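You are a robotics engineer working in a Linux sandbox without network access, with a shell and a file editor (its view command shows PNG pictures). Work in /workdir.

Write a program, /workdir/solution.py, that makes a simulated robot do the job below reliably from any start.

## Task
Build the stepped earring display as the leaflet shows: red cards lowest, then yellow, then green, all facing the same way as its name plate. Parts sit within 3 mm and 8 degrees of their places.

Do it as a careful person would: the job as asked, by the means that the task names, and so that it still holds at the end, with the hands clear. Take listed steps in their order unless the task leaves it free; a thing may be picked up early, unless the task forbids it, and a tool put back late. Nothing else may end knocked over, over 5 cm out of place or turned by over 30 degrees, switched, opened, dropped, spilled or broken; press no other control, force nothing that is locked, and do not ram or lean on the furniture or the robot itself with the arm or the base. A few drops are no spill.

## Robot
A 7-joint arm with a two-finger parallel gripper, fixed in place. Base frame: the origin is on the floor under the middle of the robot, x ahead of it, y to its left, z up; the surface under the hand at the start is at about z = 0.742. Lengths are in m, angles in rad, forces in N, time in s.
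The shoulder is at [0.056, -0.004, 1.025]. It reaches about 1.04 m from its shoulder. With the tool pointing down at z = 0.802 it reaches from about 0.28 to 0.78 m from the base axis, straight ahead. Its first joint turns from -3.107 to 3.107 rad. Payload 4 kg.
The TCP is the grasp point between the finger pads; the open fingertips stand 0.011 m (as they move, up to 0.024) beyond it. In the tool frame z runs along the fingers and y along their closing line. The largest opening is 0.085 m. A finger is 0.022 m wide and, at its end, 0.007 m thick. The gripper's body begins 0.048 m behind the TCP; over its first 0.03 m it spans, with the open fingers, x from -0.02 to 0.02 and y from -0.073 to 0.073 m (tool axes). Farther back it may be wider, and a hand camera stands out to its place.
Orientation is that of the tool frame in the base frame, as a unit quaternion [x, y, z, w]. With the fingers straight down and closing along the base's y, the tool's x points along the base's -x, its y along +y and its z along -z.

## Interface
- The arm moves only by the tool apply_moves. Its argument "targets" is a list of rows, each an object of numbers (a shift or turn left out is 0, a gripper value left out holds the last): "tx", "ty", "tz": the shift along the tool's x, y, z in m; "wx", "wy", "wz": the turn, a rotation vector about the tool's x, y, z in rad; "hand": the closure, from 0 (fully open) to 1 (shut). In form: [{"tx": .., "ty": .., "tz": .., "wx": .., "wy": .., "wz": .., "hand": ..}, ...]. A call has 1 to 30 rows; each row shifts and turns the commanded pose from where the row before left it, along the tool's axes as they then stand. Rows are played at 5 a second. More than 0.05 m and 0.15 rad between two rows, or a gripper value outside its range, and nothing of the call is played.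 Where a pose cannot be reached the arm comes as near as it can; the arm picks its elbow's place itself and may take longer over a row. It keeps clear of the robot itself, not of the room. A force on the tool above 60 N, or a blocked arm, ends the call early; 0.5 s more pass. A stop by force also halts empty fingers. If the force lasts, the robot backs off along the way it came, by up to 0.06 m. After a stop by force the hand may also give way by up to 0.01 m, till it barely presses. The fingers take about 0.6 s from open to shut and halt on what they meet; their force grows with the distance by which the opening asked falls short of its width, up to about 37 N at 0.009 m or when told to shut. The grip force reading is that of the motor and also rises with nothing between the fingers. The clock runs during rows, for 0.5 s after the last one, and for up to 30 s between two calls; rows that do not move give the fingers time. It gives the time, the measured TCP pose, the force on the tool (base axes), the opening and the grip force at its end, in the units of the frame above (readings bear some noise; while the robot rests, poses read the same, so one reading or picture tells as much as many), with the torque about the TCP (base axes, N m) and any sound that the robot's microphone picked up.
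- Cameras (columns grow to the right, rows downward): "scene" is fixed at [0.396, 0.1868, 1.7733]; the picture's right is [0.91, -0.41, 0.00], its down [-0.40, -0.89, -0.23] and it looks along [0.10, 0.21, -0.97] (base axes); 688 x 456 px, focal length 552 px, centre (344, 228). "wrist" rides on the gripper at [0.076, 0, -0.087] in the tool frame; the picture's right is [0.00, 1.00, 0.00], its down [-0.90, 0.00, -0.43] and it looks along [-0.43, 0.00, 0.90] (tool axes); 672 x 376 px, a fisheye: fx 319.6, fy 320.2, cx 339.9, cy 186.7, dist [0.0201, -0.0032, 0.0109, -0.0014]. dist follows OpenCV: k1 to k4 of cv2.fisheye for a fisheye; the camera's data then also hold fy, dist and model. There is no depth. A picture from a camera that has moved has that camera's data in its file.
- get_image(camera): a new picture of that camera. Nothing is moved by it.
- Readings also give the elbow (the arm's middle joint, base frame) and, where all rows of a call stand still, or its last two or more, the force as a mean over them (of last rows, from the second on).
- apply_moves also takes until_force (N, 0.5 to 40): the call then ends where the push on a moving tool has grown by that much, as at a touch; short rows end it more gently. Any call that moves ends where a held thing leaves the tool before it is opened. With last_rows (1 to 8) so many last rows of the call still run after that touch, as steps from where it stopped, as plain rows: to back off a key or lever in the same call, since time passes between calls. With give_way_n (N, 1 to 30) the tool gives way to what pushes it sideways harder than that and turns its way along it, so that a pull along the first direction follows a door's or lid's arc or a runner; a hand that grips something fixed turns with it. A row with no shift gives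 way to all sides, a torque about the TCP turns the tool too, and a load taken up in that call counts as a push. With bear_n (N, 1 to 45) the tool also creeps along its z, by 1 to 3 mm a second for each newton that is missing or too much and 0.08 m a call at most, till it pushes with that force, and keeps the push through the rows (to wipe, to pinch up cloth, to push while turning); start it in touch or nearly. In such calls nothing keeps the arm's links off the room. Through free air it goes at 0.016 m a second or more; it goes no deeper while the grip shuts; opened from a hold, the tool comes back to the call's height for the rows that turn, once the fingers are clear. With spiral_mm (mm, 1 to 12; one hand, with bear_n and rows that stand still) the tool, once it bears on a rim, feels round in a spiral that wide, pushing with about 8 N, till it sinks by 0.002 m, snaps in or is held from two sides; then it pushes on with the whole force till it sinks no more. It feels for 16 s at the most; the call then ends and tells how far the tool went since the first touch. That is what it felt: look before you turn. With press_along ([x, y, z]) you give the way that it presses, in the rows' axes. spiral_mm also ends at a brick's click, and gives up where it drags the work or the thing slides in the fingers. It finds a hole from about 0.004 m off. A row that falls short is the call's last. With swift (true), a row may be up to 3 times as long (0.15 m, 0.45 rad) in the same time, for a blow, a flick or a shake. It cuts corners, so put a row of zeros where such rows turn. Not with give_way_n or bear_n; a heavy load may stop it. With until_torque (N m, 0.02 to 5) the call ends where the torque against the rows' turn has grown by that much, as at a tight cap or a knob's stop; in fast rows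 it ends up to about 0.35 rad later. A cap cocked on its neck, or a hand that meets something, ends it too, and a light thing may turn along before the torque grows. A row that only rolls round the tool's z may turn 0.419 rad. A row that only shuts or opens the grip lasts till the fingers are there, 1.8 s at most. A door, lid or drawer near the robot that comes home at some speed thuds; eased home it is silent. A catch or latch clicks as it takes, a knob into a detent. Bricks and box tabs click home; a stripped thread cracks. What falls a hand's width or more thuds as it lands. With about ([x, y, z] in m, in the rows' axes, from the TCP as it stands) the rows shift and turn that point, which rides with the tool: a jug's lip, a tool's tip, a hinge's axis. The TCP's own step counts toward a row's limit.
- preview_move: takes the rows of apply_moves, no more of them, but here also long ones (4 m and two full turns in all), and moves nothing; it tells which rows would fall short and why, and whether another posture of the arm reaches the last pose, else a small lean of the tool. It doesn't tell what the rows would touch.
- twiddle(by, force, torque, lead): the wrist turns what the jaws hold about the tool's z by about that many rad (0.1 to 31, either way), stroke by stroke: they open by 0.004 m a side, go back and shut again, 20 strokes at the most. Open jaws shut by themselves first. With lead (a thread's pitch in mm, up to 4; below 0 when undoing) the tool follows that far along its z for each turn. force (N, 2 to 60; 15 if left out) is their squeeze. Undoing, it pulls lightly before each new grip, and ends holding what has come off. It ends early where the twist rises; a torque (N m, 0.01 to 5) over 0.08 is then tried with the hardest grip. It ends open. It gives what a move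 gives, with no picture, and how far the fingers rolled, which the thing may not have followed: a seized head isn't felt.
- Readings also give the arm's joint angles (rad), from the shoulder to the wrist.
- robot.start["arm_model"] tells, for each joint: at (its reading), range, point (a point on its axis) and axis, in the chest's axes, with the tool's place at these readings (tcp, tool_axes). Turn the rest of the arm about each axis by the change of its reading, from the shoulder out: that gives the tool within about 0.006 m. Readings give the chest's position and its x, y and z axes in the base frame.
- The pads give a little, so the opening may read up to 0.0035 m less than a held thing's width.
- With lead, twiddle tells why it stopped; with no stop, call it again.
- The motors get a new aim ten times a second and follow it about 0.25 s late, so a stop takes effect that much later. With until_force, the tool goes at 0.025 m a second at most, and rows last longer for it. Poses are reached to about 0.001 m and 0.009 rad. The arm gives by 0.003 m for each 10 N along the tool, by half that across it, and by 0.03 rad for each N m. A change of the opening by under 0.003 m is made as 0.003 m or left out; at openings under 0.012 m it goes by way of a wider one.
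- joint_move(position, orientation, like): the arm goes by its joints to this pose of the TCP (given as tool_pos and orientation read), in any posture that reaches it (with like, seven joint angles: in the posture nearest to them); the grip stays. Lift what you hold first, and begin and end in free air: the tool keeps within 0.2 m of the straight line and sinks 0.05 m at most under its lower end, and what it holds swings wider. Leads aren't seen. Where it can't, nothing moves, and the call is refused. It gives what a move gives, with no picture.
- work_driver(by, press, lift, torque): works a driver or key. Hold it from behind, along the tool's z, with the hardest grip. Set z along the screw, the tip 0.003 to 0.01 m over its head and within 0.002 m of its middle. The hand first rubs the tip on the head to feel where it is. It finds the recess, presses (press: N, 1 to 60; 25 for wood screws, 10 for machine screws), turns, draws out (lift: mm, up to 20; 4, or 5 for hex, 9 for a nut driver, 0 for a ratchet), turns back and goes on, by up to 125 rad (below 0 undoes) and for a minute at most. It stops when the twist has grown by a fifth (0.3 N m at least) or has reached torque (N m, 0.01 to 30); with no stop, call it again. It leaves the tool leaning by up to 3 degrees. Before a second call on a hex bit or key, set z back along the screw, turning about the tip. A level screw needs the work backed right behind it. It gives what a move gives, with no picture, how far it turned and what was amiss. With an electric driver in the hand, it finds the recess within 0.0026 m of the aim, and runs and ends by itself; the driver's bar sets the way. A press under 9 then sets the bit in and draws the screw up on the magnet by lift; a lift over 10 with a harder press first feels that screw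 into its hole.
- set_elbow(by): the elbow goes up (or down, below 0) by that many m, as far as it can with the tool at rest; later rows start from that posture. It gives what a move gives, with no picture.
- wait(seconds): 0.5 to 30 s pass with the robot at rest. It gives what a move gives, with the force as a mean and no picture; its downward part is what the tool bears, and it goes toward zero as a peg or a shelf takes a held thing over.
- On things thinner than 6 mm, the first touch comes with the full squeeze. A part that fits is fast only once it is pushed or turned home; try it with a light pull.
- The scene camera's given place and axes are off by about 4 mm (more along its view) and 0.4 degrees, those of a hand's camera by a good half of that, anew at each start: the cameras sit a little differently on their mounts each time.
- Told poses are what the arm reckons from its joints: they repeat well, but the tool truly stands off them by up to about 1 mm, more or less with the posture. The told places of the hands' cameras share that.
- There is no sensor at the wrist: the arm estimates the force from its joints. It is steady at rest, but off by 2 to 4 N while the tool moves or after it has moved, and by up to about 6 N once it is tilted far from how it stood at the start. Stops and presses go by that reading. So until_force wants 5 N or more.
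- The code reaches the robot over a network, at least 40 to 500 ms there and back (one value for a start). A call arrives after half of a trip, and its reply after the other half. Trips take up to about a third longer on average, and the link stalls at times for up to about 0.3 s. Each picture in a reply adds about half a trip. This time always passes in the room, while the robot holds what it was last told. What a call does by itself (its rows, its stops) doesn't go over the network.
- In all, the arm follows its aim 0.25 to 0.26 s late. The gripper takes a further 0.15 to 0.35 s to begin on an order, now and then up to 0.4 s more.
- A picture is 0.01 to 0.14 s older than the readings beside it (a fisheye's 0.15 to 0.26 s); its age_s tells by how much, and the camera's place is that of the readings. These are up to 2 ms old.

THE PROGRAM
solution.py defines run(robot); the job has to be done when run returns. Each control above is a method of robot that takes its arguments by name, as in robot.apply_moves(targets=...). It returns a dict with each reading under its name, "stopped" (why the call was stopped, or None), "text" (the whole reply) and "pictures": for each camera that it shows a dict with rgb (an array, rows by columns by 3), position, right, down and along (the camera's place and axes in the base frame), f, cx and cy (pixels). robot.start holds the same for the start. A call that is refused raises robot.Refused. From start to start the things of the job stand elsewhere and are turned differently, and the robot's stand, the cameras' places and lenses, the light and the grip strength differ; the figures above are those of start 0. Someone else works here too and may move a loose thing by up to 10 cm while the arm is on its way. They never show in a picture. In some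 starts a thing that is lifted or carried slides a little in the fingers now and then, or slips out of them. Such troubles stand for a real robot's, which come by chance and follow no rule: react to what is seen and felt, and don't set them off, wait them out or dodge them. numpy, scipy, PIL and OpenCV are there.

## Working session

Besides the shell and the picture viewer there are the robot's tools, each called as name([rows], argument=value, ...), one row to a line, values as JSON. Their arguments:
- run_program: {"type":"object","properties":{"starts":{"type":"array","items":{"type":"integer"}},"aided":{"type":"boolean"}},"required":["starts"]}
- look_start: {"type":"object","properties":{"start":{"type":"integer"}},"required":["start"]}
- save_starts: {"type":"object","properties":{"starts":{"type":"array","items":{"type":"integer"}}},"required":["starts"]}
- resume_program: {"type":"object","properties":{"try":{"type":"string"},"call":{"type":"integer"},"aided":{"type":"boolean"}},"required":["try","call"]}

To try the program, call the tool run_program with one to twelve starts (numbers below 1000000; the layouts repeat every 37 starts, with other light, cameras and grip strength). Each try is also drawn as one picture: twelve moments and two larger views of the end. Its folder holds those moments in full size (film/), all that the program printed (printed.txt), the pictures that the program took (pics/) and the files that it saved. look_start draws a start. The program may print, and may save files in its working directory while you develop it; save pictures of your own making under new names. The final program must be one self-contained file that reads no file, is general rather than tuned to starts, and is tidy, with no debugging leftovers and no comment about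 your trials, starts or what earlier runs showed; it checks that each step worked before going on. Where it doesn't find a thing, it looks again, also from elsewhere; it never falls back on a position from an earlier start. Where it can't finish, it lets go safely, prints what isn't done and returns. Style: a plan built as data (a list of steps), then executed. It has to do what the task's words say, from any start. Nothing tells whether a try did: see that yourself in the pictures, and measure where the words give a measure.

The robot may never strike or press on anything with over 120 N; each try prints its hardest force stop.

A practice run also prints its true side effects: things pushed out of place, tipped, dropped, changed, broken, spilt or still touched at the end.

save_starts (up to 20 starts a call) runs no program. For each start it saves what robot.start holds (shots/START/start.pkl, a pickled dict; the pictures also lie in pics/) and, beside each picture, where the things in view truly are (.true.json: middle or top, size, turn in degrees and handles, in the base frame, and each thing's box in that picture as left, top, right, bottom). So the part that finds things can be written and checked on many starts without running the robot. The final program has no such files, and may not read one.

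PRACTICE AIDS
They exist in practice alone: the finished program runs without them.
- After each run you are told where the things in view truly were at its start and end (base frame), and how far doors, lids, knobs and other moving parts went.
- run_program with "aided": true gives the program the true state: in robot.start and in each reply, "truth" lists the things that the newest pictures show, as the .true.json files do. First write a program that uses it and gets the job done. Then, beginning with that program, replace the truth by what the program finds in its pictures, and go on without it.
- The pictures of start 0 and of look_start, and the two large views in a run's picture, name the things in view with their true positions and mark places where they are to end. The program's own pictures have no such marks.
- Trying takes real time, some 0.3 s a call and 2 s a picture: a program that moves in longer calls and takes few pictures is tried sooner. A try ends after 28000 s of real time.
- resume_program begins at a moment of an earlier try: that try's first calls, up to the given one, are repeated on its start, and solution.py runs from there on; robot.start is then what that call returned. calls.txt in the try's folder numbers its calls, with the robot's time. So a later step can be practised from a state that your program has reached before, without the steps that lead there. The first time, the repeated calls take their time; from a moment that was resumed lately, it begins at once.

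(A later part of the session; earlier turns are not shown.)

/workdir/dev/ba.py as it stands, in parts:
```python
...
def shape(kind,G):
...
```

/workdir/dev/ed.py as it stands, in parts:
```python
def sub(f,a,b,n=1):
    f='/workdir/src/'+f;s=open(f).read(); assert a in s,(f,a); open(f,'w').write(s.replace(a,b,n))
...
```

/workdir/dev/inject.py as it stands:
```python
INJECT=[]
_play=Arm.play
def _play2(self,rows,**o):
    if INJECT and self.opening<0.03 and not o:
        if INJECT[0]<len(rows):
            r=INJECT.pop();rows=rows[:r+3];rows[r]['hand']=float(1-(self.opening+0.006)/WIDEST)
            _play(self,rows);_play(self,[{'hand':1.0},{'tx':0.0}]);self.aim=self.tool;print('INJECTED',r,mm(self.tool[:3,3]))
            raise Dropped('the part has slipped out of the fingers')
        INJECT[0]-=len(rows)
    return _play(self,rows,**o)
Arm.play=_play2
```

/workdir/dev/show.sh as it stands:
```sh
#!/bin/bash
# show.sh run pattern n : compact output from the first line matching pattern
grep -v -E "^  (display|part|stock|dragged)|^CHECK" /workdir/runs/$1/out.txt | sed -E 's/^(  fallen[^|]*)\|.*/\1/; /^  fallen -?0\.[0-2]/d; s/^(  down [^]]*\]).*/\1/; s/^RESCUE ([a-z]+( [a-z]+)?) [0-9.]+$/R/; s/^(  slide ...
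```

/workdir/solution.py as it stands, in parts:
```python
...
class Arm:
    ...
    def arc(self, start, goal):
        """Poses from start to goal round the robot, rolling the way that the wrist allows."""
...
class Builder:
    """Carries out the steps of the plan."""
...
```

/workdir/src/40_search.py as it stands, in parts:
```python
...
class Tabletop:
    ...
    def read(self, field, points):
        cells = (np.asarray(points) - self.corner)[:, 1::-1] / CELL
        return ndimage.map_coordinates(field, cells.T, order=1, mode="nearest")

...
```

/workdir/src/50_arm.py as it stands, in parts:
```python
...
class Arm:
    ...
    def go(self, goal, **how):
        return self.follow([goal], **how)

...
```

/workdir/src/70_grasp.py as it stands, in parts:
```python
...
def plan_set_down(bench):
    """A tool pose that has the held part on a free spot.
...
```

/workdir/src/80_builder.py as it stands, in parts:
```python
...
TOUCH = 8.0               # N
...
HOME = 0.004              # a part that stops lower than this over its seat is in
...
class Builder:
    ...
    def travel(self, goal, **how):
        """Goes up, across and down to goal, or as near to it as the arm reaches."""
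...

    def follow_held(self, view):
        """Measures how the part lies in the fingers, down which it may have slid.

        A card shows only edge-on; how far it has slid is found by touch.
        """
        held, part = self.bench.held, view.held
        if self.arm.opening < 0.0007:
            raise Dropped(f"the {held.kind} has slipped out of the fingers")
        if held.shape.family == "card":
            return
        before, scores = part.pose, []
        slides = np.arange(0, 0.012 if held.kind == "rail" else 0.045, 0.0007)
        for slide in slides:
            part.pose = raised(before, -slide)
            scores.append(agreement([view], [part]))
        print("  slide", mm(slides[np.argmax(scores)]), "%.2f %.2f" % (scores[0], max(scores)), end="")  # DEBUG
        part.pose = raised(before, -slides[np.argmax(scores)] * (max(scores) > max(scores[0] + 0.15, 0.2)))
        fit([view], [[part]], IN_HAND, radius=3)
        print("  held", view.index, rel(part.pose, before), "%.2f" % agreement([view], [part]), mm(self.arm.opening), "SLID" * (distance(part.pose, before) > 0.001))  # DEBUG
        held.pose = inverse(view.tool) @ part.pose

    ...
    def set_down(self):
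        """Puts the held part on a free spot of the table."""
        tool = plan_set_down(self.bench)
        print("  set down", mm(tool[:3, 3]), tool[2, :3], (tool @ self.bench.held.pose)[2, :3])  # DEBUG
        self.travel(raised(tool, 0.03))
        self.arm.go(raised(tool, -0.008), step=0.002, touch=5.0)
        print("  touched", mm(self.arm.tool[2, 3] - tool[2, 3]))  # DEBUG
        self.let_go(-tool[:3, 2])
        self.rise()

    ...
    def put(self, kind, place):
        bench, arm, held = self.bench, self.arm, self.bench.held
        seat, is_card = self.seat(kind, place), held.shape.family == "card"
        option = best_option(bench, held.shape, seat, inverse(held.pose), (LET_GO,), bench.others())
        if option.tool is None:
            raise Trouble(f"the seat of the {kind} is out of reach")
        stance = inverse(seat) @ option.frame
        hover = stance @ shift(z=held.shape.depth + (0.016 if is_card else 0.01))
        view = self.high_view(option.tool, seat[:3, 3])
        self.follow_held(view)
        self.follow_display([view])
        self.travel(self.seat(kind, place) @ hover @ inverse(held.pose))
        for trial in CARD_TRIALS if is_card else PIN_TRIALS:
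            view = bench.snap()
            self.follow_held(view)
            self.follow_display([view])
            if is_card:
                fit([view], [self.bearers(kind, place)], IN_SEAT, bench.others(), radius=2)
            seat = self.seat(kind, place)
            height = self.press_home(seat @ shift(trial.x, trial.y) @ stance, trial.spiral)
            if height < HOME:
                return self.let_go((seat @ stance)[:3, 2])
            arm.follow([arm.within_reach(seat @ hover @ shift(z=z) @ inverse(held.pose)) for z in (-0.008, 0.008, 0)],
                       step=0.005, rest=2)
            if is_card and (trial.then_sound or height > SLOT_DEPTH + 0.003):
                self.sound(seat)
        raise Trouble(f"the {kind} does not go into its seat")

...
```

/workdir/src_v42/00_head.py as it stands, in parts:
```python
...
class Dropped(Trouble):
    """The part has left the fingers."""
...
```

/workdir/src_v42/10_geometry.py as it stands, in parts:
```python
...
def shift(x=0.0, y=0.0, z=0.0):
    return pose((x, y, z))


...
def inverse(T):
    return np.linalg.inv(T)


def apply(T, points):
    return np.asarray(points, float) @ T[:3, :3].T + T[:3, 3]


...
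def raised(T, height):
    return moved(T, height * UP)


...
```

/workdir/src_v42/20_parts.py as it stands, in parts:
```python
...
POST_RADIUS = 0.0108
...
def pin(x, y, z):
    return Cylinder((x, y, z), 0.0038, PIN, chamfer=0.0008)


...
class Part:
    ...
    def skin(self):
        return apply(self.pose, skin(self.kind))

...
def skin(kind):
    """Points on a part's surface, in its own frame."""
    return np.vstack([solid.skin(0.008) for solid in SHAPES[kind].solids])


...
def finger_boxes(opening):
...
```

```bash
cd /workdir && python - <<'E'
exec(open('dev/ed.py').read())
F='80_builder.py'
sub(F,'''    def follow_held(self, view):''','''    def feel_grip(self):
        """Reads from the opening whether the part is still held, or a post only by its pin."""
        held, opening = self.bench.held, self.arm.opening
        if opening < 0.0007:
            raise Dropped(f"the {held.kind} has slipped out of the fingers")
        if held.shape.family == "post" and opening < POST_RADIUS:
            pad = apply(inverse(held.pose), finger_boxes(opening)[0].skin(0.004))
            lowest = pad[np.hypot(*pad[:, :2].T) < POST_RADIUS, 2].min(initial=held.shape.height)
            held.pose = held.pose @ shift(z=lowest - held.shape.height)

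    def follow_held(self, view):''')
sub(F,'''        held, part = self.bench.held, view.held
        if self.arm.opening < 0.0007:
            raise Dropped(f"the {held.kind} has slipped out of the fingers")
        if held.shape.family == "card":
            return
        before, scores = part.pose, []
''','''        held, part = self.bench.held, view.held
        self.feel_grip()
        if held.shape.family == "card":
            return
        before, scores = view.tool @ held.pose, []
''')
sub(F,'''        tool = plan_set_down(self.bench)
''','''        self.feel_grip()
        tool = plan_set_down(self.bench)
''')
sub(F,'''        self.travel(raised(tool, 0.03))
        self.arm.go(raised(tool, -0.008), step=0.002, touch=5.0)
''','''        self.travel(raised(tool, 0.06))
        if not self.arm.go(raised(tool, 0.015), step=0.004, touch=TOUCH):
            self.arm.go(raised(tool, -0.008), step=0.002, touch=5.0)
''')
sub(F,'''            if height < HOME:
                return self.let_go''','''            if height < HOME + 0.0015 * (is_card and trial.spiral):
                return self.let_go''')
sub(F,'''        bench, arm, held = self.bench, self.arm, self.bench.held
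        seat, is_card''','''        bench, arm, held = self.bench, self.arm, self.bench.held
        self.feel_grip()
        seat, is_card''')
E
cat dev/mk.py dev/b6.py dev/b7.py dev/at.py dev/at2.py; grep -h "slide.* [0-9]\.[0-9] SLID" runs/*/out.txt | head; grep -h "slide [1-9][0-9]\." runs/*/out.txt | head
```

```text
# mk.py body.py run:logindex ... -> solution.py that restores the state nearest to robot.start and runs body(builder)
exec(open('/workdir/dev/off.py').read())
import base64,zlib
states=[]
for a in sys.argv[2:]:
    r,i=a.split(':');d=glob.glob('/workdir/runs/'+r)[-1]
    st=pickle.load(open(d+'/start.pkl','rb'));st.pop('text',None)
    for p in st['pictures'].values(): p['rgb']=p['rgb'][:2,:2]
    log=pickle.load(open(d+'/log.pkl','rb'));e=log[int(i)]
    e['held0']=([None]+[l['held'] for l in log[:int(i)+1] if l['held']])[-1]
    if os.path.exists(d+'/top.pkl'): top=topof(r)
    else:
        r0=sorted(glob.glob('/workdir/runs/01[678]_'+d.split('_')[-1]))[-1].split('/')[-1];lg,get=load(r0);e0=lg[[k for k,l in enumerate(lg) if l['loose']][0]+2]
        parts=undump(e0['built'])+undump(e0['loose']);b=parts[0].middle;sh=np.array([0.056,-0.004]);F=pose((*b[:2],e0['table']),(0,0,np.arctan2(*(b[:2]-sh)[::-1])-np.pi/2))
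        top=Tabletop(Chart([get(k,e0['mount']) for k in range(11)],apply(F,(0,-.08,0)),.5),parts,pose((*sh,e0['table']),F[:3,:3]))
    e['top']={k:x for k,x in top.__dict__.items() if k not in('grid','fields')}
    st0=sorted(glob.glob('/workdir/runs/0*_'+d.split('_')[-1]+'/start.pkl'))
    for f in st0:
        if st['t']>1:
            st=pickle.load(open(f,'rb'));st.pop('text',None)
            for p in st['pictures'].values(): p['rgb']=p['rgb'][:2,:2]
    states.append((st,e))
src=''.join(open(f).read() for f in sorted(glob.glob('/workdir/src/*.py')))
src+=open(sys.argv[1]).read()
if states: src+='''
def run(robot):
    import pickle,base64,zlib
    now=robot.start
    st,e=min(pickle.loads(zlib.decompress(base64.b64decode(%r))),key=lambda s:abs(s[1]['t']-now['t']))
    robot.start=st;B=Builder(robot);b=B.bench
    B.arm.reading=robot.wait(seconds=0.5);B.arm.aim=B.arm.tool
    b.mount,b.table=e['mount'],e['table'];b.built=[Part(*x) for x in e['built']];b.loose=[Part(*x) for x in e['loose']]
    for s in PLAN:
        for p in b.built:
            if s.arguments and p.kind==s.arguments[0] and distance(p.pose,b.base.pose@shift(*s.arguments[1]))<.01: B.fitted[s.arguments[1]]=p
    B.held0=e['held0'];b.top=Tabletop.__new__(Tabletop);b.top.__dict__.update(e['top']);b.top.grid=Chart([],b.top.corner+[.5,.5,0],.5).grid
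    b.top.fields=[CELL*(ndimage.distance_transform_edt(~m)-ndimage.distance_transform_edt(m)) for m in (b.top.things,b.top.holder)]
    b.lost=[Part(*x) for x in e.get('lost',[])]
    body(B)
'''%base64.b64encode(zlib.compress(pickle.dumps(states)))
else: src+='''
def run(robot): body(Builder(robot))
'''
open('/workdir/solution.py','w').write(src+open('/workdir/dev/trace.py').read())
def body(B):
    b,arm=B.bench,B.arm
    if not b.lost: b.held=Part(*B.held0);b.lose_held()
    kind=b.lost[-1].kind;B.rise();b.take_stock(b.look_again(0))
    s=[s for s in PLAN if s.arguments and s.arguments[0]==kind and s.arguments[1] not in B.fitted][0]
    global ATTEMPTS;ATTEMPTS=4
    try: s.action(B,*s.arguments)
    except Trouble as t: print('GAVE UP',t)
def body(B):
    b,arm=B.bench,B.arm
    if b.loose:
        B.rise();b.take_stock(b.look_again(0))
        s=[s for s in PLAN if s.arguments and s.arguments[1] not in B.fitted][:1]
    else: s=PLAN[-2:]
    print('Not done',execute(B,s))
# at.py run -> for each step: call number before it and first log index in it
import sys,glob,pickle,re
for r in sys.argv[1:]:
    d=glob.glob('/workdir/runs/'+r)[-1];log=pickle.load(open(d+'/log.pkl','rb'))
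    calls=[(int(l.split()[0]),float(l.split()[1])) for l in open(d+'/calls.txt') if l[0].isdigit()]
    out=[]
    for l in open(d+'/out.txt'):
        if re.match(r'(tall|short|rail|red|green|yellow) ',l):
            t=float(l.split()[-1]);out.append('%s c%d/i%d'%(l[:2],max(n for n,u in calls if u<=t+.01),min([i for i,e in enumerate(log) if e['t']>t+.01]+[999])))
    print(r,*out)
# at2.py run -> for each seek: log index and the call number right after it
import sys,glob,pickle
for r in sys.argv[1:]:
    d=glob.glob('/workdir/runs/'+r)[-1];log=pickle.load(open(d+'/log.pkl','rb'))
    calls=[(int(l.split()[0]),float(l.split()[1])) for l in open(d+'/calls.txt') if l[0].isdigit()]
    print(r,*['i%d/c%d'%(i,max(n for n,u in calls if u<=e['t']+.01)) for i,e in enumerate(log) if 'seek' in e])
  slide 15.4 0.00 0.46  held 101 [  0.    0.  -15.4   0.8   0.    0.4] 0.67 2.3 SLID
  slide 3.5 0.46 0.70  held 134 [-0.2 -0.  -3.5 -0.7 -0.   0.1] 0.73 2.3 SLID
  slide 14.7 0.22 0.50  held 137 [  0.   -0.2 -14.7  -0.6  -0.   -0.2] 0.57 2.3 SLID
  slide 15.4 0.00 0.45  held 95 [  0.1  -0.  -15.4   1.1   0.1  -0.2] 0.60 2.4 SLID
  slide 4.9 0.52 0.95  held 97 [ 0.  -0.  -4.9  0.4  0.1 -0.1] 0.76 2.4 SLID
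  slide 13.3 0.00 0.94  held 111 [ -0.2  -0.  -13.3   1.6  -0.1   0.1] 0.75 2.4 SLID
  slide 3.5 0.62 0.92  held 146 [-0.3 -0.  -3.5 -0.8 -0.2 -0.1] 0.78 2.4 SLID
  slide 15.4 0.00 0.59  held 81 [  0.    0.  -15.4   0.6   0.    0.1] 0.64 2.3 SLID
  slide 4.9 0.53 0.88  held 82 [-0.1 -0.2 -4.9 -1.3 -0.  -0. ] 0.52 2.3 SLID
  slide 15.4 0.00 0.53  held 100 [  0.1  -0.5 -15.4  -0.5  -0.   -0. ] 0.53 2.3 SLID
  slide 35.0 0.00 0.15  held 22 [-0.1 -0.1  0.1  1.1 -1.5 -0.2] 0.51 22.0
  slide 35.0 0.00 0.15  held 32 [-0.  -0.   0.1  0.7 -1.  -0.1] 0.62 22.0
  slide 10.5 0.00 0.25  held 44 [-0.  -0.1  0.   0.5 -0.6 -0. ] 0.64 22.0
  slide 25.2 0.00 0.04  held 51 [ 0.   0.   0.   0.  -0.1 -0. ] 0.53 21.6
  slide 23.1 0.00 0.20  held 52 [-0.   0.   0.  -0.1 -0.2  0. ] 0.52 21.6
  slide 15.4 0.14 0.25  held 136 [ 0.   0.  -0.   1.7  0.6  3.2] 0.74 2.4
  slide 15.4 0.01 0.08  held 188 [ 0.  -0.   0.   0.1 -0.2 -7.6] 0.83 2.4
  slide 15.4 0.03 0.16  held 258 [-0.  -0.1  0.  -0.5 -0.4 -0.9] 0.84 2.4
  slide 14.7 -0.10 0.00  held 117 [ 0.   0.  -0.   0.2 -0.1 -0.1] 0.58 2.4 
  slide 15.4 0.00 0.46  held 101 [  0.    0.  -15.4   0.8   0.    0.4] 0.67 2.3 SLID
```

```bash
cd /workdir && cat > dev/rand.py <<'E'
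_take,_letgo=Builder.take,Builder.let_go
_R={}
def _take2(self,part,grasp):
    _take(self,part,grasp)
    r=_R.setdefault('r',np.random.default_rng(int(abs(self.bench.mount[0,3])*1e9)+SEED))
    if r.random()<PROB.get(part.shape.family,0) and _R.get('n',0)<MOST and grasp.put is not None:
        path=self.arm.arc(self.arm.aim,grasp.put)
        INJECT[:]=[int(r.uniform(LOW,1.0)*(len(path)+8))];_R['n']=_R.get('n',0)+1
def _letgo2(self,axis):
    INJECT.clear();_letgo(self,axis)
Builder.take,Builder.let_go=_take2,_letgo2
E
cat > dev/mkrand.sh <<'E'
#!/bin/sh
cd /workdir && (cat src/*.py dev/inject.py; echo "$1"; cat dev/rand.py dev/trace.py) > solution.py && python -c "import solution" && rm -rf __pycache__
E
chmod +x dev/mkrand.sh; dev/mkrand.sh 'SEED=0;PROB={"rail":0.7};MOST=2;LOW=0.3;PLAN=PLAN[:9];PASSES=1;ATTEMPTS=4'
```

```text
(no output)
```

run_program(starts=[0,1,2,4,9,10,11,12], aided=true)

```text
start 0: the program ran to its end; ended at 512 s after 236 calls; force stops 0; side effects: none; picture: runs/047_start0/film.png
truly, at the start (base frame, m): display base middle [0.555, 0.46, 0.757], turned -54.0 degrees; short post middle [0.704, 0.218, 0.764], turned -154.0 degrees; short post middle [0.588, 0.194, 0.764], turned -165.0 degrees; tall post middle [0.798, 0.185, 0.779], turned 25.0 degrees; tall post middle [0.72, 0.341, 0.779], turned -138.0 degrees; card rail middle [0.344, 0.337, 0.75], turned -55.0 degrees; card rail middle [0.448, 0.292, 0.75], turned -55.0 degrees; card rail middle [0.45, 0.39, 0.75], turned -57.0 degrees; red earring card middle [0.321, 0.613, 0.777], turned -54.0 degrees; red earring card middle [0.27, 0.48, 0.777], turned -54.0 degrees; red earring card middle [0.414, 0.587, 0.777], turned -54.0 degrees; yellow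 earring card middle [0.224, 0.541, 0.777], turned -54.0 degrees; yellow earring card middle [0.366, 0.552, 0.777], turned -54.0 degrees; yellow earring card middle [0.417, 0.684, 0.777], turned -54.0 degrees; green earring card middle [0.273, 0.577, 0.777], turned -54.0 degrees; green earring card middle [0.369, 0.648, 0.777], turned -54.0 degrees
truly, at the end (base frame, m): display base middle [0.524, 0.435, 0.757], turned -54.0 degrees; short post middle [0.586, 0.35, 0.78], turned -162.0 degrees; short post middle [0.462, 0.52, 0.78], turned -115.0 degrees; tall post middle [0.631, 0.382, 0.795], turned -162.0 degrees; card rail middle [0.569, 0.467, 0.826], turned 126.0 degrees; card rail middle [0.524, 0.435, 0.796], turned 126.0 degrees; card rail middle [0.479, 0.401, 0.766], turned -54.0 degrees; red earring card middle [0.321, 0.613, 0.777], turned -54.0 degrees; red earring card middle [0.27, 0.48, 0.777], turned -54.0 degrees; red earring card middle [0.414, 0.587, 0.777], turned -54.0 degrees; yellow earring card middle [0.224, 0.541, 0.777], turned -54.0 degrees; yellow earring card middle [0.366, 0.552, 0.777], turned -54.0 degrees; yellow earring card middle [0.417, 0.684, 0.777], turned -54.0 degrees; green earring card middle [0.273, 0.577, 0.777], turned -54.0 degrees; green earring card middle [0.369, 0.648, 0.777], turned -54.0 degrees; green earring card middle [0.318, 0.516, 0.777], turned -54.0 degrees
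cpu 78 pics 84

start 1: the program ran to its end; ended at 452 s after 215 calls; force stops 0; side effects: none; picture: runs/047_start1/film.png
truly, at the start (base frame, m): display base middle [0.507, 0.419, 0.748], turned -52.0 degrees; short post middle [0.529, 0.182, 0.755], turned 140.0 degrees; short post middle [0.464, 0.053, 0.755], turned -155.0 degrees; tall post middle [0.609, 0.069, 0.77], turned -12.0 degrees; tall post middle [0.674, 0.101, 0.77], turned 92.0 degrees; card rail middle [0.176, 0.416, 0.741], turned -56.0 degrees; card rail middle [0.373, 0.216, 0.741], turned -45.0 degrees; card rail middle [0.41, 0.29, 0.741], turned -56.0 degrees; red earring card middle [0.288, 0.568, 0.768], turned -55.0 degrees; red earring card middle [0.233, 0.437, 0.768], turned -55.0 degrees; red earring card middle [0.381, 0.54, 0.768], turned -55.0 degrees; yellow earring card middle [0.19, 0.5, 0.768], turned -55.0 degrees; yellow earring card middle [0.332, 0.506, 0.768], turned -55.0 degrees; yellow earring card middle [0.387, 0.637, 0.768], turned -55.0 degrees; green earring card middle [0.239, 0.534, 0.768], turned -55.0 degrees; green earring card middle [0.337, 0.603, 0.768], turned -55.0 degrees
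truly, at the end (base frame, m): display base middle [0.507, 0.419, 0.748], turned -52.0 degrees; short post middle [0.442, 0.502, 0.771], turned 163.0 degrees; short post middle [0.571, 0.336, 0.771], turned -147.0 degrees; tall post middle [0.485, 0.536, 0.786], turned -63.0 degrees; tall post middle [0.615, 0.371, 0.786], turned 40.0 degrees; card rail middle [0.55, 0.453, 0.817], turned -52.0 degrees; card rail middle [0.506, 0.419, 0.787], turned 128.0 degrees; card rail middle [0.449, 0.406, 0.766], turned -52.0 degrees; red earring card middle [0.288, 0.568, 0.768], turned -55.0 degrees; red earring card middle [0.233, 0.437, 0.768], turned -55.0 degrees; red earring card middle [0.381, 0.54, 0.768], turned -55.0 degrees; yellow earring card middle [0.19, 0.5, 0.768], turned -55.0 degrees; yellow earring card middle [0.332, 0.506, 0.768], turned -55.0 degrees; yellow earring card middle [0.387, 0.637, 0.768], turned -55.0 degrees; green earring card middle [0.239, 0.534, 0.768], turned -55.0 degrees; green earring card middle [0.337, 0.603, 0.768], turned -55.0 degrees
cpu 80 pics 79

start 2: the program ran to its end; ended at 514 s after 217 calls; force stops 0; side effects: none; picture: runs/047_start2/film.png
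truly, at the start (base frame, m): display base middle [0.55, 0.447, 0.76], turned -45.0 degrees; short post middle [0.654, 0.314, 0.767], turned -101.0 degrees; short post middle [0.818, 0.231, 0.767], turned 138.0 degrees; tall post middle [0.704, 0.054, 0.782], turned -93.0 degrees; tall post middle [0.654, 0.224, 0.782], turned 122.0 degrees; card rail middle [0.372, 0.278, 0.753], turned -44.0 degrees; card rail middle [0.442, 0.3, 0.753], turned -49.0 degrees; card rail middle [0.465, 0.344, 0.753], turned -49.0 degrees; red earring card middle [0.316, 0.576, 0.78], turned -48.0 degrees; red earring card middle [0.279, 0.439, 0.78], turned -48.0 degrees; red earring card middle [0.411, 0.56, 0.78], turned -48.0 degrees; yellow earring card middle [0.227, 0.495, 0.78], turned -48.0 degrees; yellow earring card middle [0.367, 0.52, 0.78], turned -48.0 degrees; yellow earring card middle [0.404, 0.657, 0.78], turned -48.0 degrees; green earring card middle [0.272, 0.535, 0.78], turned -48.0 degrees; green earring card middle [0.36, 0.616, 0.78], turned -48.0 degrees
truly, at the end (base frame, m): display base middle [0.531, 0.428, 0.76], turned -45.0 degrees; short post middle [0.457, 0.503, 0.783], turned -177.0 degrees; short post middle [0.605, 0.354, 0.783], turned 123.0 degrees; tall post middle [0.644, 0.393, 0.798], turned -93.0 degrees; tall post middle [0.497, 0.542, 0.798], turned -59.0 degrees; card rail middle [0.57, 0.467, 0.829], turned -45.0 degrees; card rail middle [0.531, 0.429, 0.799], turned 135.0 degrees; card rail middle [0.492, 0.389, 0.769], turned -45.0 degrees; red earring card middle [0.316, 0.576, 0.78], turned -48.0 degrees; red earring card middle [0.279, 0.439, 0.78], turned -48.0 degrees; red earring card middle [0.411, 0.56, 0.78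], turned -48.0 degrees; yellow earring card middle [0.227, 0.495, 0.78], turned -48.0 degrees; yellow earring card middle [0.367, 0.52, 0.78], turned -48.0 degrees; yellow earring card middle [0.404, 0.657, 0.78], turned -48.0 degrees; green earring card middle [0.272, 0.535, 0.78], turned -48.0 degrees; green earring card middle [0.36, 0.616, 0.78], turned -48.0 degrees
cpu 80 pics 78

start 4: the program ran to its end; ended at 703 s after 294 calls; force stops 0; side effects: none; picture: runs/047_start4/film.png
truly, at the start (base frame, m): display base middle [0.394, 0.479, 0.748], turned -40.0 degrees; short post middle [0.527, 0.163, 0.755], turned -93.0 degrees; short post middle [0.56, 0.322, 0.755], turned -71.0 degrees; tall post middle [0.48, 0.263, 0.77], turned -15.0 degrees; tall post middle [0.457, 0.569, 0.77], turned -51.0 degrees; card rail middle [0.234, 0.293, 0.741], turned -34.0 degrees; card rail middle [0.26, 0.354, 0.741], turned -43.0 degrees; card rail middle [0.297, 0.393, 0.741], turned -39.0 degrees; red earring card middle [0.13, 0.587, 0.768], turned -40.0 degrees; red earring card middle [0.112, 0.446, 0.768], turned -40.0 degrees; red earring card middle [0.226, 0.585, 0.768], turned -40.0 degrees; yellow earring card middle [0.053, 0.495, 0.768], turned -40.0 degrees; yellow earring card middle [0.188, 0.539, 0.768], turned -40.0 degrees; yellow earring card middle [0.206, 0.68, 0.768], turned -40.0 degrees; green earring card middle [0.091, 0.541, 0.768], turned -40.0 degrees; green earring card middle [0.168, 0.634, 0.768], turned -40.0 degrees
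truly, at the end (base frame, m): display base middle [0.394, 0.479, 0.748], turned -40.0 degrees; short post middle [0.475, 0.413, 0.771], turned -88.0 degrees; short post middle [0.314, 0.546, 0.771], turned -5.0 degrees; tall post middle [0.349, 0.589, 0.786], turned -54.0 degrees; tall post middle [0.51, 0.455, 0.786], turned -135.0 degrees; card rail middle [0.429, 0.522, 0.817], turned 140.0 degrees; card rail middle [0.316, 0.422, 0.777], turned -103.0 degrees; card rail middle [0.395, 0.48, 0.787], turned -40.0 degrees; red earring card middle [0.13, 0.587, 0.768], turned -40.0 degrees; red earring card middle [0.112, 0.446, 0.768], turned -40.0 degrees; red earring card middle [0.226, 0.585, 0.768], turned -40.0 degrees; yellow earring card middle [0.053, 0.495, 0.768], turned -40.0 degrees; yellow earring card middle [0.188, 0.539, 0.768], turned -40.0 degrees; yellow earring card middle [0.206, 0.68, 0.768], turned -40.0 degrees; green earring card middle [0.091, 0.541, 0.768], turned -40.0 degrees; green earring card middle [0.168, 0.634, 0.768], turned -40.0 degrees
cpu 148 pics 106

start 9: the program ran to its end; ended at 433 s after 205 calls; force stops 0; side effects: none; picture: runs/047_start9/film.png
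truly, at the start (base frame, m): display base middle [0.536, 0.357, 0.762], turned -60.0 degrees; short post middle [0.698, 0.007, 0.769], turned -165.0 degrees; short post middle [0.658, 0.119, 0.769], turned 127.0 degrees; tall post middle [0.63, 0.083, 0.784], turned -144.0 degrees; tall post middle [0.66, 0.178, 0.784], turned 47.0 degrees; card rail middle [0.3, 0.239, 0.755], turned -51.0 degrees; card rail middle [0.393, 0.209, 0.755], turned 124.0 degrees; card rail middle [0.465, 0.219, 0.755], turned -48.0 degrees; red earring card middle [0.302, 0.488, 0.782], turned -52.0 degrees; red earring card middle [0.254, 0.354, 0.782], turned -52.0 degrees; red earring card middle [0.396, 0.466, 0.782], turned -52.0 degrees; yellow earring card middle [0.207, 0.414, 0.782], turned -52.0 degrees; yellow earring card middle [0.349, 0.429, 0.782], turned -52.0 degrees; yellow earring card middle [0.396, 0.563, 0.782], turned -52.0 degrees; green earring card middle [0.254, 0.451, 0.782], turned -52.0 degrees; green earring card middle [0.349, 0.525, 0.782], turned -52.0 degrees
truly, at the end (base frame, m): display base middle [0.537, 0.356, 0.762], turned -60.0 degrees; short post middle [0.59, 0.265, 0.785], turned -15.0 degrees; short post middle [0.484, 0.447, 0.785], turned 172.0 degrees; tall post middle [0.637, 0.294, 0.8], turned 142.0 degrees; card rail middle [0.584, 0.384, 0.831], turned 120.0 degrees; card rail middle [0.537, 0.356, 0.801], turned -60.0 degrees; card rail middle [0.49, 0.329, 0.771], turned -60.0 degrees; red earring card middle [0.302, 0.488, 0.782], turned -52.0 degrees; red earring card middle [0.254, 0.354, 0.782], turned -52.0 degrees; red earring card middle [0.396, 0.466, 0.782], turned -52.0 degrees; yellow earring card middle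 [0.207, 0.414, 0.782], turned -52.0 degrees; yellow earring card middle [0.349, 0.429, 0.782], turned -52.0 degrees; yellow earring card middle [0.396, 0.563, 0.782], turned -52.0 degrees; green earring card middle [0.254, 0.451, 0.782], turned -52.0 degrees; green earring card middle [0.349, 0.525, 0.782], turned -52.0 degrees; green earring card middle [0.301, 0.391, 0.782], turned -52.0 degrees
cpu 76 pics 74

start 10: the program ran to its end; ended at 768 s after 319 calls; force stops 0; side effects: none; picture: runs/047_start10/film.png
truly, at the start (base frame, m): display base middle [0.697, 0.311, 0.755], turned -61.0 degrees; short post middle [0.828, 0.114, 0.762], turned 130.0 degrees; short post middle [0.905, 0.015, 0.762], turned -65.0 degrees; tall post middle [0.737, 0.067, 0.777], turned 174.0 degrees; tall post middle [0.686, -0.016, 0.777], turned -7.0 degrees; card rail middle [0.465, 0.191, 0.748], turned 120.0 degrees; card rail middle [0.539, 0.164, 0.748], turned -58.0 degrees; card rail middle [0.561, 0.248, 0.748], turned -60.0 degrees; red earring card middle [0.467, 0.504, 0.775], turned -59.0 degrees; red earring card middle [0.403, 0.377, 0.775], turned -59.0 degrees; red earring card middle [0.558, 0.469, 0.775], turned -59.0 degrees; yellow earring card middle [0.364, 0.442, 0.775], turned -59.0 degrees; yellow earring card middle [0.506, 0.438, 0.775], turned -59.0 degrees; yellow earring card middle [0.57, 0.565, 0.775], turned -59.0 degrees; green earring card middle [0.416, 0.473, 0.775], turned -59.0 degrees; green earring card middle [0.518, 0.535, 0.775], turned -59.0 degrees
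truly, at the end (base frame, m): display base middle [0.665, 0.286, 0.755], turned -61.0 degrees; short post middle [0.614, 0.378, 0.778], turned -147.0 degrees; short post middle [0.716, 0.195, 0.778], turned -80.0 degrees; tall post middle [0.663, 0.405, 0.793], turned 172.0 degrees; tall post middle [0.765, 0.222, 0.793], turned -8.0 degrees; card rail middle [0.713, 0.313, 0.824], turned -61.0 degrees; card rail middle [0.666, 0.287, 0.794], turned 119.0 degrees; card rail middle [0.568, 0.252, 0.753], turned -62.0 degrees; red earring card middle [0.467, 0.504, 0.775], turned -59.0 degrees; red earring card middle [0.403, 0.377, 0.775], turned -59.0 degrees; red earring card middle [0.558, 0.469, 0.775], turned -59.0 degrees; yellow earring card middle [0.364, 0.442, 0.775], turned -59.0 degrees; yellow earring card middle [0.506, 0.438, 0.775], turned -59.0 degrees; yellow earring card middle [0.57, 0.565, 0.775], turned -59.0 degrees; green earring card middle [0.416, 0.473, 0.775], turned -59.0 degrees; green earring card middle [0.518, 0.535, 0.775], turned -59.0 degrees
cpu 143 pics 112

start 11: the program ran to its end; ended at 970 s after 369 calls; force stops 0; side effects: none; picture: runs/047_start11/film.png
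truly, at the start (base frame, m): display base middle [0.581, 0.45, 0.758], turned 136.0 degrees; short post middle [0.607, 0.21, 0.765], turned 118.0 degrees; short post middle [0.69, 0.319, 0.765], turned 97.0 degrees; tall post middle [0.657, 0.134, 0.78], turned -132.0 degrees; tall post middle [0.502, 0.233, 0.78], turned -108.0 degrees; card rail middle [0.35, 0.359, 0.751], turned -53.0 degrees; card rail middle [0.405, 0.378, 0.751], turned -49.0 degrees; card rail middle [0.433, 0.429, 0.751], turned -47.0 degrees; red earring card middle [0.299, 0.647, 0.778], turned -49.0 degrees; red earring card middle [0.258, 0.511, 0.778], turned -49.0 degrees; red earring card middle [0.394, 0.628, 0.778], turned -49.0 degrees; yellow earring card middle [0.208, 0.569, 0.778], turned -49.0 degrees; yellow earring card middle [0.349, 0.589, 0.778], turned -49.0 degrees; yellow earring card middle [0.391, 0.725, 0.778], turned -49.0 degrees; green earring card middle [0.254, 0.608, 0.778], turned -49.0 degrees; green earring card middle [0.345, 0.686, 0.778], turned -49.0 degrees
truly, at the end (base frame, m): display base middle [0.553, 0.423, 0.758], turned 136.0 degrees; short post middle [0.478, 0.497, 0.781], turned 178.0 degrees; short post middle [0.628, 0.351, 0.781], turned 9.0 degrees; tall post middle [0.439, 0.457, 0.796], turned 4.0 degrees; tall post middle [0.59, 0.311, 0.796], turned 29.0 degrees; card rail middle [0.581, 0.179, 0.751], turned 150.0 degrees; card rail middle [0.509, 0.439, 0.776], turned 66.0 degrees; card rail middle [0.591, 0.463, 0.767], turned 136.0 degrees; red earring card middle [0.299, 0.647, 0.778], turned -49.0 degrees; red earring card middle [0.258, 0.511, 0.778], turned -49.0 degrees; red earring card middle [0.394, 0.628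, 0.778], turned -49.0 degrees; yellow earring card middle [0.208, 0.569, 0.778], turned -49.0 degrees; yellow earring card middle [0.349, 0.589, 0.778], turned -49.0 degrees; yellow earring card middle [0.391, 0.725, 0.778], turned -49.0 degrees; green earring card middle [0.254, 0.608, 0.778], turned -49.0 degrees; green earring card middle [0.345, 0.686, 0.778], turned -49.0 degrees
cpu 173 pics 130

start 12: the program ran to its end; ended at 1079 s after 386 calls; force stops 0; side effects: none; picture: runs/047_start12/film.png
truly, at the start (base frame, m): display base middle [0.494, 0.4, 0.76], turned -45.0 degrees; short post middle [0.668, 0.302, 0.767], turned 166.0 degrees; short post middle [0.702, 0.089, 0.767], turned -179.0 degrees; tall post middle [0.524, 0.201, 0.782], turned 141.0 degrees; tall post middle [0.647, 0.239, 0.782], turned -91.0 degrees; card rail middle [0.334, 0.197, 0.753], turned -52.0 degrees; card rail middle [0.377, 0.29, 0.753], turned -55.0 degrees; card rail middle [0.533, 0.027, 0.753], turned 136.0 degrees; red earring card middle [0.241, 0.521, 0.78], turned -46.0 degrees; red earring card middle [0.207, 0.383, 0.78], turned -46.0 degrees; red earring card middle [0.337, 0.507, 0.78], turned -46.0 degrees; yellow earring card middle [0.155, 0.438, 0.78], turned -46.0 degrees; yellow earring card middle [0.294, 0.466, 0.78], turned -46.0 degrees; yellow earring card middle [0.328, 0.604, 0.78], turned -46.0 degrees; green earring card middle [0.198, 0.479, 0.78], turned -46.0 degrees; green earring card middle [0.285, 0.562, 0.78], turned -46.0 degrees
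truly, at the end (base frame, m): display base middle [0.494, 0.4, 0.76], turned -45.0 degrees; short post middle [0.42, 0.473, 0.783], turned -134.0 degrees; short post middle [0.568, 0.326, 0.783], turned -29.0 degrees; tall post middle [0.458, 0.513, 0.798], turned 171.0 degrees; tall post middle [0.607, 0.365, 0.798], turned -61.0 degrees; card rail middle [0.406, 0.317, 0.753], turned -49.0 degrees; card rail middle [0.332, 0.325, 0.765], turned 28.0 degrees; card rail middle [0.574, 0.165, 0.761], turned 150.0 degrees; red earring card middle [0.241, 0.521, 0.78], turned -46.0 degrees; red earring card middle [0.207, 0.383, 0.78], turned -46.0 degrees; red earring card middle [0.337, 0.507, 0.78], turned -46.0 degrees; yellow earring card middle [0.155, 0.438, 0.78], turned -46.0 degrees; yellow earring card middle [0.294, 0.466, 0.78], turned -46.0 degrees; yellow earring card middle [0.328, 0.604, 0.78], turned -46.0 degrees; green earring card middle [0.198, 0.479, 0.78], turned -46.0 degrees; green earring card middle [0.285, 0.562, 0.78], turned -46.0 degrees
cpu 438 pics 144
```

```bash
cd /workdir; for s in 0 1 2 4 9 10 11 12; do echo "== $s"; grep INJECTED runs/047_start$s/out.txt | tr '\n' ' '; echo; dev/show.sh 047_start$s 1 8 260; done; ls runs/047_start1/film
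```

```text
== 0
INJECTED 4 [511.4 427.7 808.3] INJECTED 12 [474.9 372.1 832.8] 
Noticed: the part has slipped out of the fingers. PLACED 51 [ 0. -0.4 0.5 0. -0. -0.4] 0.85 0.77;
Noticed: the part has slipped out of the fingers. PLACED 66 [ 2.1 0.2 0.2 0. -0. -3.7] 0.06 0.24;
R fallen 0.93 z38 [ 0.1 -0.04 0.99]; found 71 [465.4 352.6 779.5]; direct 0.4 side inf; shut 26.1 [0.7, -1.2, 0.8]; slide 0.0 0.85 0.85 held 72 0.88 26.1 ; slide 0.7 0.79 0.79 held 73 0.83 26.1 ; slide 0.0 0.86 0.86 held 74 0.86 26.1 ; down [-0.1 0.3 0.9 2.4 0
== 1
INJECTED 1 [466.1 387.7 857.9] INJECTED 10 [489.3 445.  878.4] 
Noticed: the part has slipped out of the fingers. PLACED 50 [-0.6 0.9 -0.1 0. -0. 4.9] 0.35 0.20;
Noticed: the part has slipped out of the fingers. PLACED 61 [ -0.3 -0.1 0.3 0. 0. -11. ] 0.23 0.23;
R fallen 0.88 z25 [0. 0.02 1. ]; found 66 [495.6 463.1 757.4]; direct 0.7 side inf; shut 26.0 [-0.7, -0.6, 1.4]; slide 0.7 0.87 0.88 held 67 0.89 26.0 ; slide 0.0 0.86 0.86 held 68 0.86 26.0 ; slide 0.0 0.88 0.88 held 69 0.88 26.0 ; down [ 0.2 0.4 1.3 2.2 -0.1
== 2
INJECTED 17 [478.9 402.  880.7] 
Noticed: the part has slipped out of the fingers. PLACED 60 [ 0.6 0.5 0.1 -0. 0. -6.2] 0.02 0.03;
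R fallen 0.92 z39 [0.25 0.08 0.97]; found 65 [465.3 386.2 782.5]; direct 0.6 side inf; shut 26.0 [-0.1, -0.7, -0.1]; slide 0.0 0.84 0.84 held 66 0.89 26.0 ; slide 0.0 0.84 0.84 held 67 0.86 26.0 ; slide 0.0 0.85 0.85 held 68 0.85 26.0 ; down [ 0. 0.6 -0.2 4.5 
== 4
INJECTED 7 [369.1 373.9 867. ] INJECTED 11 [317.5 437.6 847. ] 
Noticed: the part has slipped out of the fingers. PLACED 49 [ 0. -1. -0.1 0. 0. -3.8] 0.13 0.13; take cost 2.0 pitch -0 lean 0.0 0.0;
Noticed: the rail is not where it was. PLACED 59 [-1. 0.4 0.1 -0. 0. -0.9] 0.11 0.10; take cost 2.5 pitch 0 lean 0.0 0.0; shut 25.8 [-2.4, 4.0, 1.9]; slide 0.0 0.85 0.85 held 62 0.89 25.8 ;
Noticed: the part has slipped out of the fingers. PLACED 70 [-1. -0.9 0. 0. 0. -3.2] 0.13 0.18; take cost 1.4 pitch 14 lean 0.0 0.0;
Noticed: the fingers have met something beside the rail.
Noticed: 4 attempts have failed.
R fallen 0.89 z25 [-0. 0.01 1. ]; found 77 [361.8 362. 756.7]; direct 0.4 side inf; shut 25.8 [-3.1, 1.4, 2.2]; slide 0.0 0.84 0.84 held 78 0.85 25.8 ; slide 0.0 0.87 0.87 held 79 0.88 25.8 ; slide 0.0 0.86 0.86 held 80 0.86 25.8 ; down [ 0.2 0.4 1.6 -8.7 -1.4
Noticed: the part has slipped out of the fingers. PLACED 93 [ 0.3 -2. -0.1 0. 0. 0.1] 0.14 0.12;
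R fallen 0.84 z10 [-0.01 0.01 1. ]; found 98 [235.2 293.8 742.6]; take cost 1.3 pitch -21 lean 0.0 0.0; shut 25.8 [-1.5, 3.2, 1.0]; slide 0.0 0.75 0.75 held 101 0.79 25.8 ; slide 2.8 0.48 0.79 held 102 0.81 25.8 SLID; slide 0.0 0.79 0.79 held 103 0.80 25.8 ; d
== 9
INJECTED 11 [445.9 287.5 858.1] 
Noticed: the part has slipped out of the fingers. PLACED 56 [ 1.8 -0.3 0.1 -0. -0. -2. ] 0.10 0.21;
R fallen 0.91 z29 [ 0.16 -0.11 0.98]; found 61 [441.3 268.5 775.4]; direct 0.4 side inf; shut 26.0 [-0.6, -1.0, 0.3]; slide 0.0 0.86 0.86 held 62 0.87 26.0 ; slide 0.0 0.87 0.87 held 63 0.87 26.0 ; slide 0.7 0.85 0.86 held 64 0.87 26.0 ; down [ 0.4 0.4 0.6 -0.
== 10
INJECTED 0 [565.2 252.1 864.4] INJECTED 24 [634.1 320.8 875.2] 
Noticed: the part has slipped out of the fingers. PLACED 35 [-1.1 -1.7 -0. 0. -0. -0. ] -0.00 -0.03;
R fallen 0.62 z12 [-0.66 0.75 0. ]; found 40 [832.3 172.3 750.3]; direct inf side 3.1; shut 21.9 [-2.0, -1.8, 1.2]; slide 0.0 0.64 0.64 held 41 0.62 21.9 ; set down [685.3 15.2 776.2] [ 0. 0. -1.] [ 0.87 -0. -0.5 ]; touched 0.4;
R fallen 0.64 z12 [ 0.11 -0.99 -0.01]; found 46 [677. 23.6 750.8]; direct 4.3 side 0.6; shut 21.9 [-3.7, -2.9, 5.1]; slide 0.0 0.55 0.55 held 47 0.59 21.9 ; slide 1.4 0.41 0.65 held 48 0.67 21.9 SLID; slide 0.0 0.62 0.62 held 49 0.64 21.9 ; down [-0.7 -0.1 0.2
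Noticed: the part has slipped out of the fingers.
Noticed: the part has slipped out of the fingers. PLACED 69 [ 1. -0.1 0.1 -0. -0. -0.8] 0.12 0.09; take cost 2.4 pitch -0 lean 0.0 0.0; shut 26.1 [0.0, -2.1, 0.6]; slide 0.0 0.84 0.84 held 72 0.87 26.1 ; slide 0.0 0.84 0.84 held 73 0.86 26.1 ; slide 0.0 0.88 0
R fallen 0.90 z26 [-0. -0.02 1. ]; found 85 [617.3 258.4 764.1]; direct 0.8 side inf; shut 26.1 [-0.9, 0.2, 1.2]; slide 0.0 0.86 0.86 held 86 0.90 26.1 ;
Noticed: the part has slipped out of the fingers. PLACED 94 [ 0.2 -1.2 0.1 -0. 0. 1.7] 0.07 0.05;
R fallen 0.74 z30 [0.04 0.03 1. ]; found 99 [633.3 310.3 769.1]; direct 0.5 side inf; shut 26.1 [-1.3, -1.6, 1.4]; slide 0.0 0.70 0.70 held 100 0.79 26.1 ; slide 0.0 0.85 0.85 held 101 0.86 26.1 ; slide 0.0 0.88 0.88 held 102 0.89 26.1 ; down [ 0.2 0.5 0.6 4.6
== 11
INJECTED 12 [470.3 388.3 872.9] INJECTED 12 [507.8 390.7 877.4] 
Noticed: the part has slipped out of the fingers. PLACED 62 [ 0.4 -0. 0.3 -0. -0. -5.5] 0.11 0.21;
R fallen 0.92 z25 [-0. -0.01 1. ]; found 67 [460.7 389. 767.1]; direct 0.9 side inf; shut 26.1 [0.5, -1.7, 1.2]; slide 0.7 0.78 0.79 held 68 0.81 26.1 ;
Noticed: the part has slipped out of the fingers. PLACED 76 [ 0.5 -0.8 -0.1 -0. 0. 0.6] 0.07 0.17; take cost 0.0 pitch 0 lean 0.0 0.0; shut 26.1 [-0.4, -2.7, 1.5]; slide 0.7 0.82 0.82 held 79 0.84 26.1 ; slide 0.0 0.81 0.81 held 80 0.82 26.1 ; slide 0.0 0.81 0
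R fallen 0.90 z55 [ 0. -0.01 1. ]; found 88 [553.4 423.6 797. ]; direct 0.4 side inf; shut 26.1 [0.6, -2.0, 2.8]; slide 0.0 0.78 0.78 held 89 0.81 26.1 ; slide 0.0 0.79 0.79 held 90 0.79 26.1 ; slide 0.0 0.72 0.72 held 91 0.76 26.1 ;
Noticed: the display is not where it was. PLACED 99 [ 0.4 -1.1 0.2 0. 0. -1.8] 0.08 -0.07; slide 0.0 0.76 0.76 held 100 0.79 26.1 ; slide 0.0 0.83 0.83 held 101 0.83 26.1 ;
Noticed: the display is not where it was. PLACED 109 [-0.1 -0. 0.2 0. 0. 1.1] 0.07 0.00; set down [540.7 218. 769.8] [ 0. 0. -1.] [-0. 0. 1.]; touched 0.7;
R fallen 0.91 z9 [-0. 0.01 1. ]; found 114 [540.4 218.4 750.9]; take cost 0.0 pitch -0 lean 0.0 0.0; shut 26.1 [1.7, -2.8, 1.3]; slide 0.7 0.86 0.87 held 117 0.87 26.1 ; slide 0.0 0.82 0.82 held 118 0.83 26.1 ; slide 0.7 0.78 0.79 held 119 0.79 26.1 ;
Noticed: the display is not where it was. PLACED 127 [-0.5 -0.9 0.1 0. 0. 0.2] 0.11 0.23; slide 0.0 0.81 0.81 held 128 0.81 26.1 ; slide 0.0 0.75 0.75 held 129 0.78 26.1 ;
== 12
INJECTED 7 [467.  389.6 892.9] 
Noticed: the rail is not where it was. PLACED 48 [ 0.3 -0.3 -0. -0. 0. -3.8] 0.09 0.04; take cost 1.2 pitch 0 lean 0.0 0.0; shut 25.8 [-0.2, -1.0, 1.3]; slide 0.0 0.89 0.89 held 51 0.89 25.8 ; slide 0.7 0.83 0.83 held 52 0.85 25.8 ; slide 0.0 0.88 0.88 held 53
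Noticed: the part has slipped out of the fingers. PLACED 66 [ 0.2 -0.7 0.1 0. 0. -1. ] 0.06 0.11;
R fallen 0.56 z17 [0.07 0.02 1. ]; fallen 0.58 z50 [-0.05 -0.47 0.88]; fallen 0.83 z25 [ 0. -0.01 1. ]; fallen 0.86 z25 [0. 0.01 1. ]; fallen 0.95 z25 [ 0. -0.02 1. ]; fallen 0.81 z25 [-0. -0.01 1. ]; fallen 0.68 z8 [ 0.01 -0.07 1. ]; fallen 0.83 z8 [ 0. -0. 1
Noticed: the display is not where it was. PLACED 94 [ 1.5 1.7 0.2 0. -0. -1.3] 0.14 0.00; set down [334.8 325.6 772.7] [-0.12 0. -0.99] [-0. 0. 1.]; touched 15.8; take cost 0.0 pitch 0 lean 0.0 0.0; shut 25.8 [0.8, 0.3, 2.1]; slide 0.0 0.86 0.86 held 97 0.87 2
Noticed: the display is not where it was. PLACED 106 [-0. -0.9 0. -0. 0. -1.2] 0.15 -0.05; slide 0.0 0.74 0.74 held 107 0.80 25.8 ;
Noticed: the display is not where it was.
Noticed: 4 attempts have failed.
Noticed: the display is not where it was. PLACED 116 [ 0.4 -0.3 0. 0. 0. -2.4] 0.18 0.00; slide 0.0 0.81 0.81 held 117 0.83 25.8 ;
00_0s.png
01_17s.png
02_67s.png
03_87s.png
04_108s.png
05_131s.png
06_168s.png
07_204s.png
08_244s.png
09_290s.png
10_390s.png
11_452s.png
```

```bash
cd /workdir && python dev/at2.py 047_start1 047_start4 047_start10 047_start11 047_start12; cat dev/crop3.py
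```

```text
047_start1 i66/c177
047_start4 i77/c207 i98/c268
047_start10 i40/c104 i46/c128 i85/c243 i99/c281
047_start11 i67/c186 i88/c244 i114/c317
047_start12 i71/c188 i79/c205 i84/c216 i130/c342
exec(open('/workdir/dev/off.py').read())
# crop3.py cols scale x0 y0 x1 y1 drawflag run:i,i,i ...
ims=[];box=tuple(map(int,sys.argv[3:7]))
for a in sys.argv[8:]:
    run,idx=a.split(':');log,get=load(run)
    for i in map(int,idx.split(',')):
        v=get(i);parts=([v.held] if v.held else [])+undump(log[i]['built'])+undump(log[i]['loose'])
        ims.append(draw(v,parts if int(sys.argv[7]) else [],float(sys.argv[2]),box).copy())
        cv2.putText(ims[-1],run[-2:]+':'+str(i),(5,15),0,.5,(255,0,0),2)
mont(ims,int(sys.argv[1]),'pics/m1.png')
```

```bash
cd /workdir && python dev/crop3.py 3 1.0 110 0 562 300 1 047_start1:46,45 047_start4:66,65 047_start10:90,108 047_start11:72,91 047_start12:62,71,86,90
```

```text
(no output)
```

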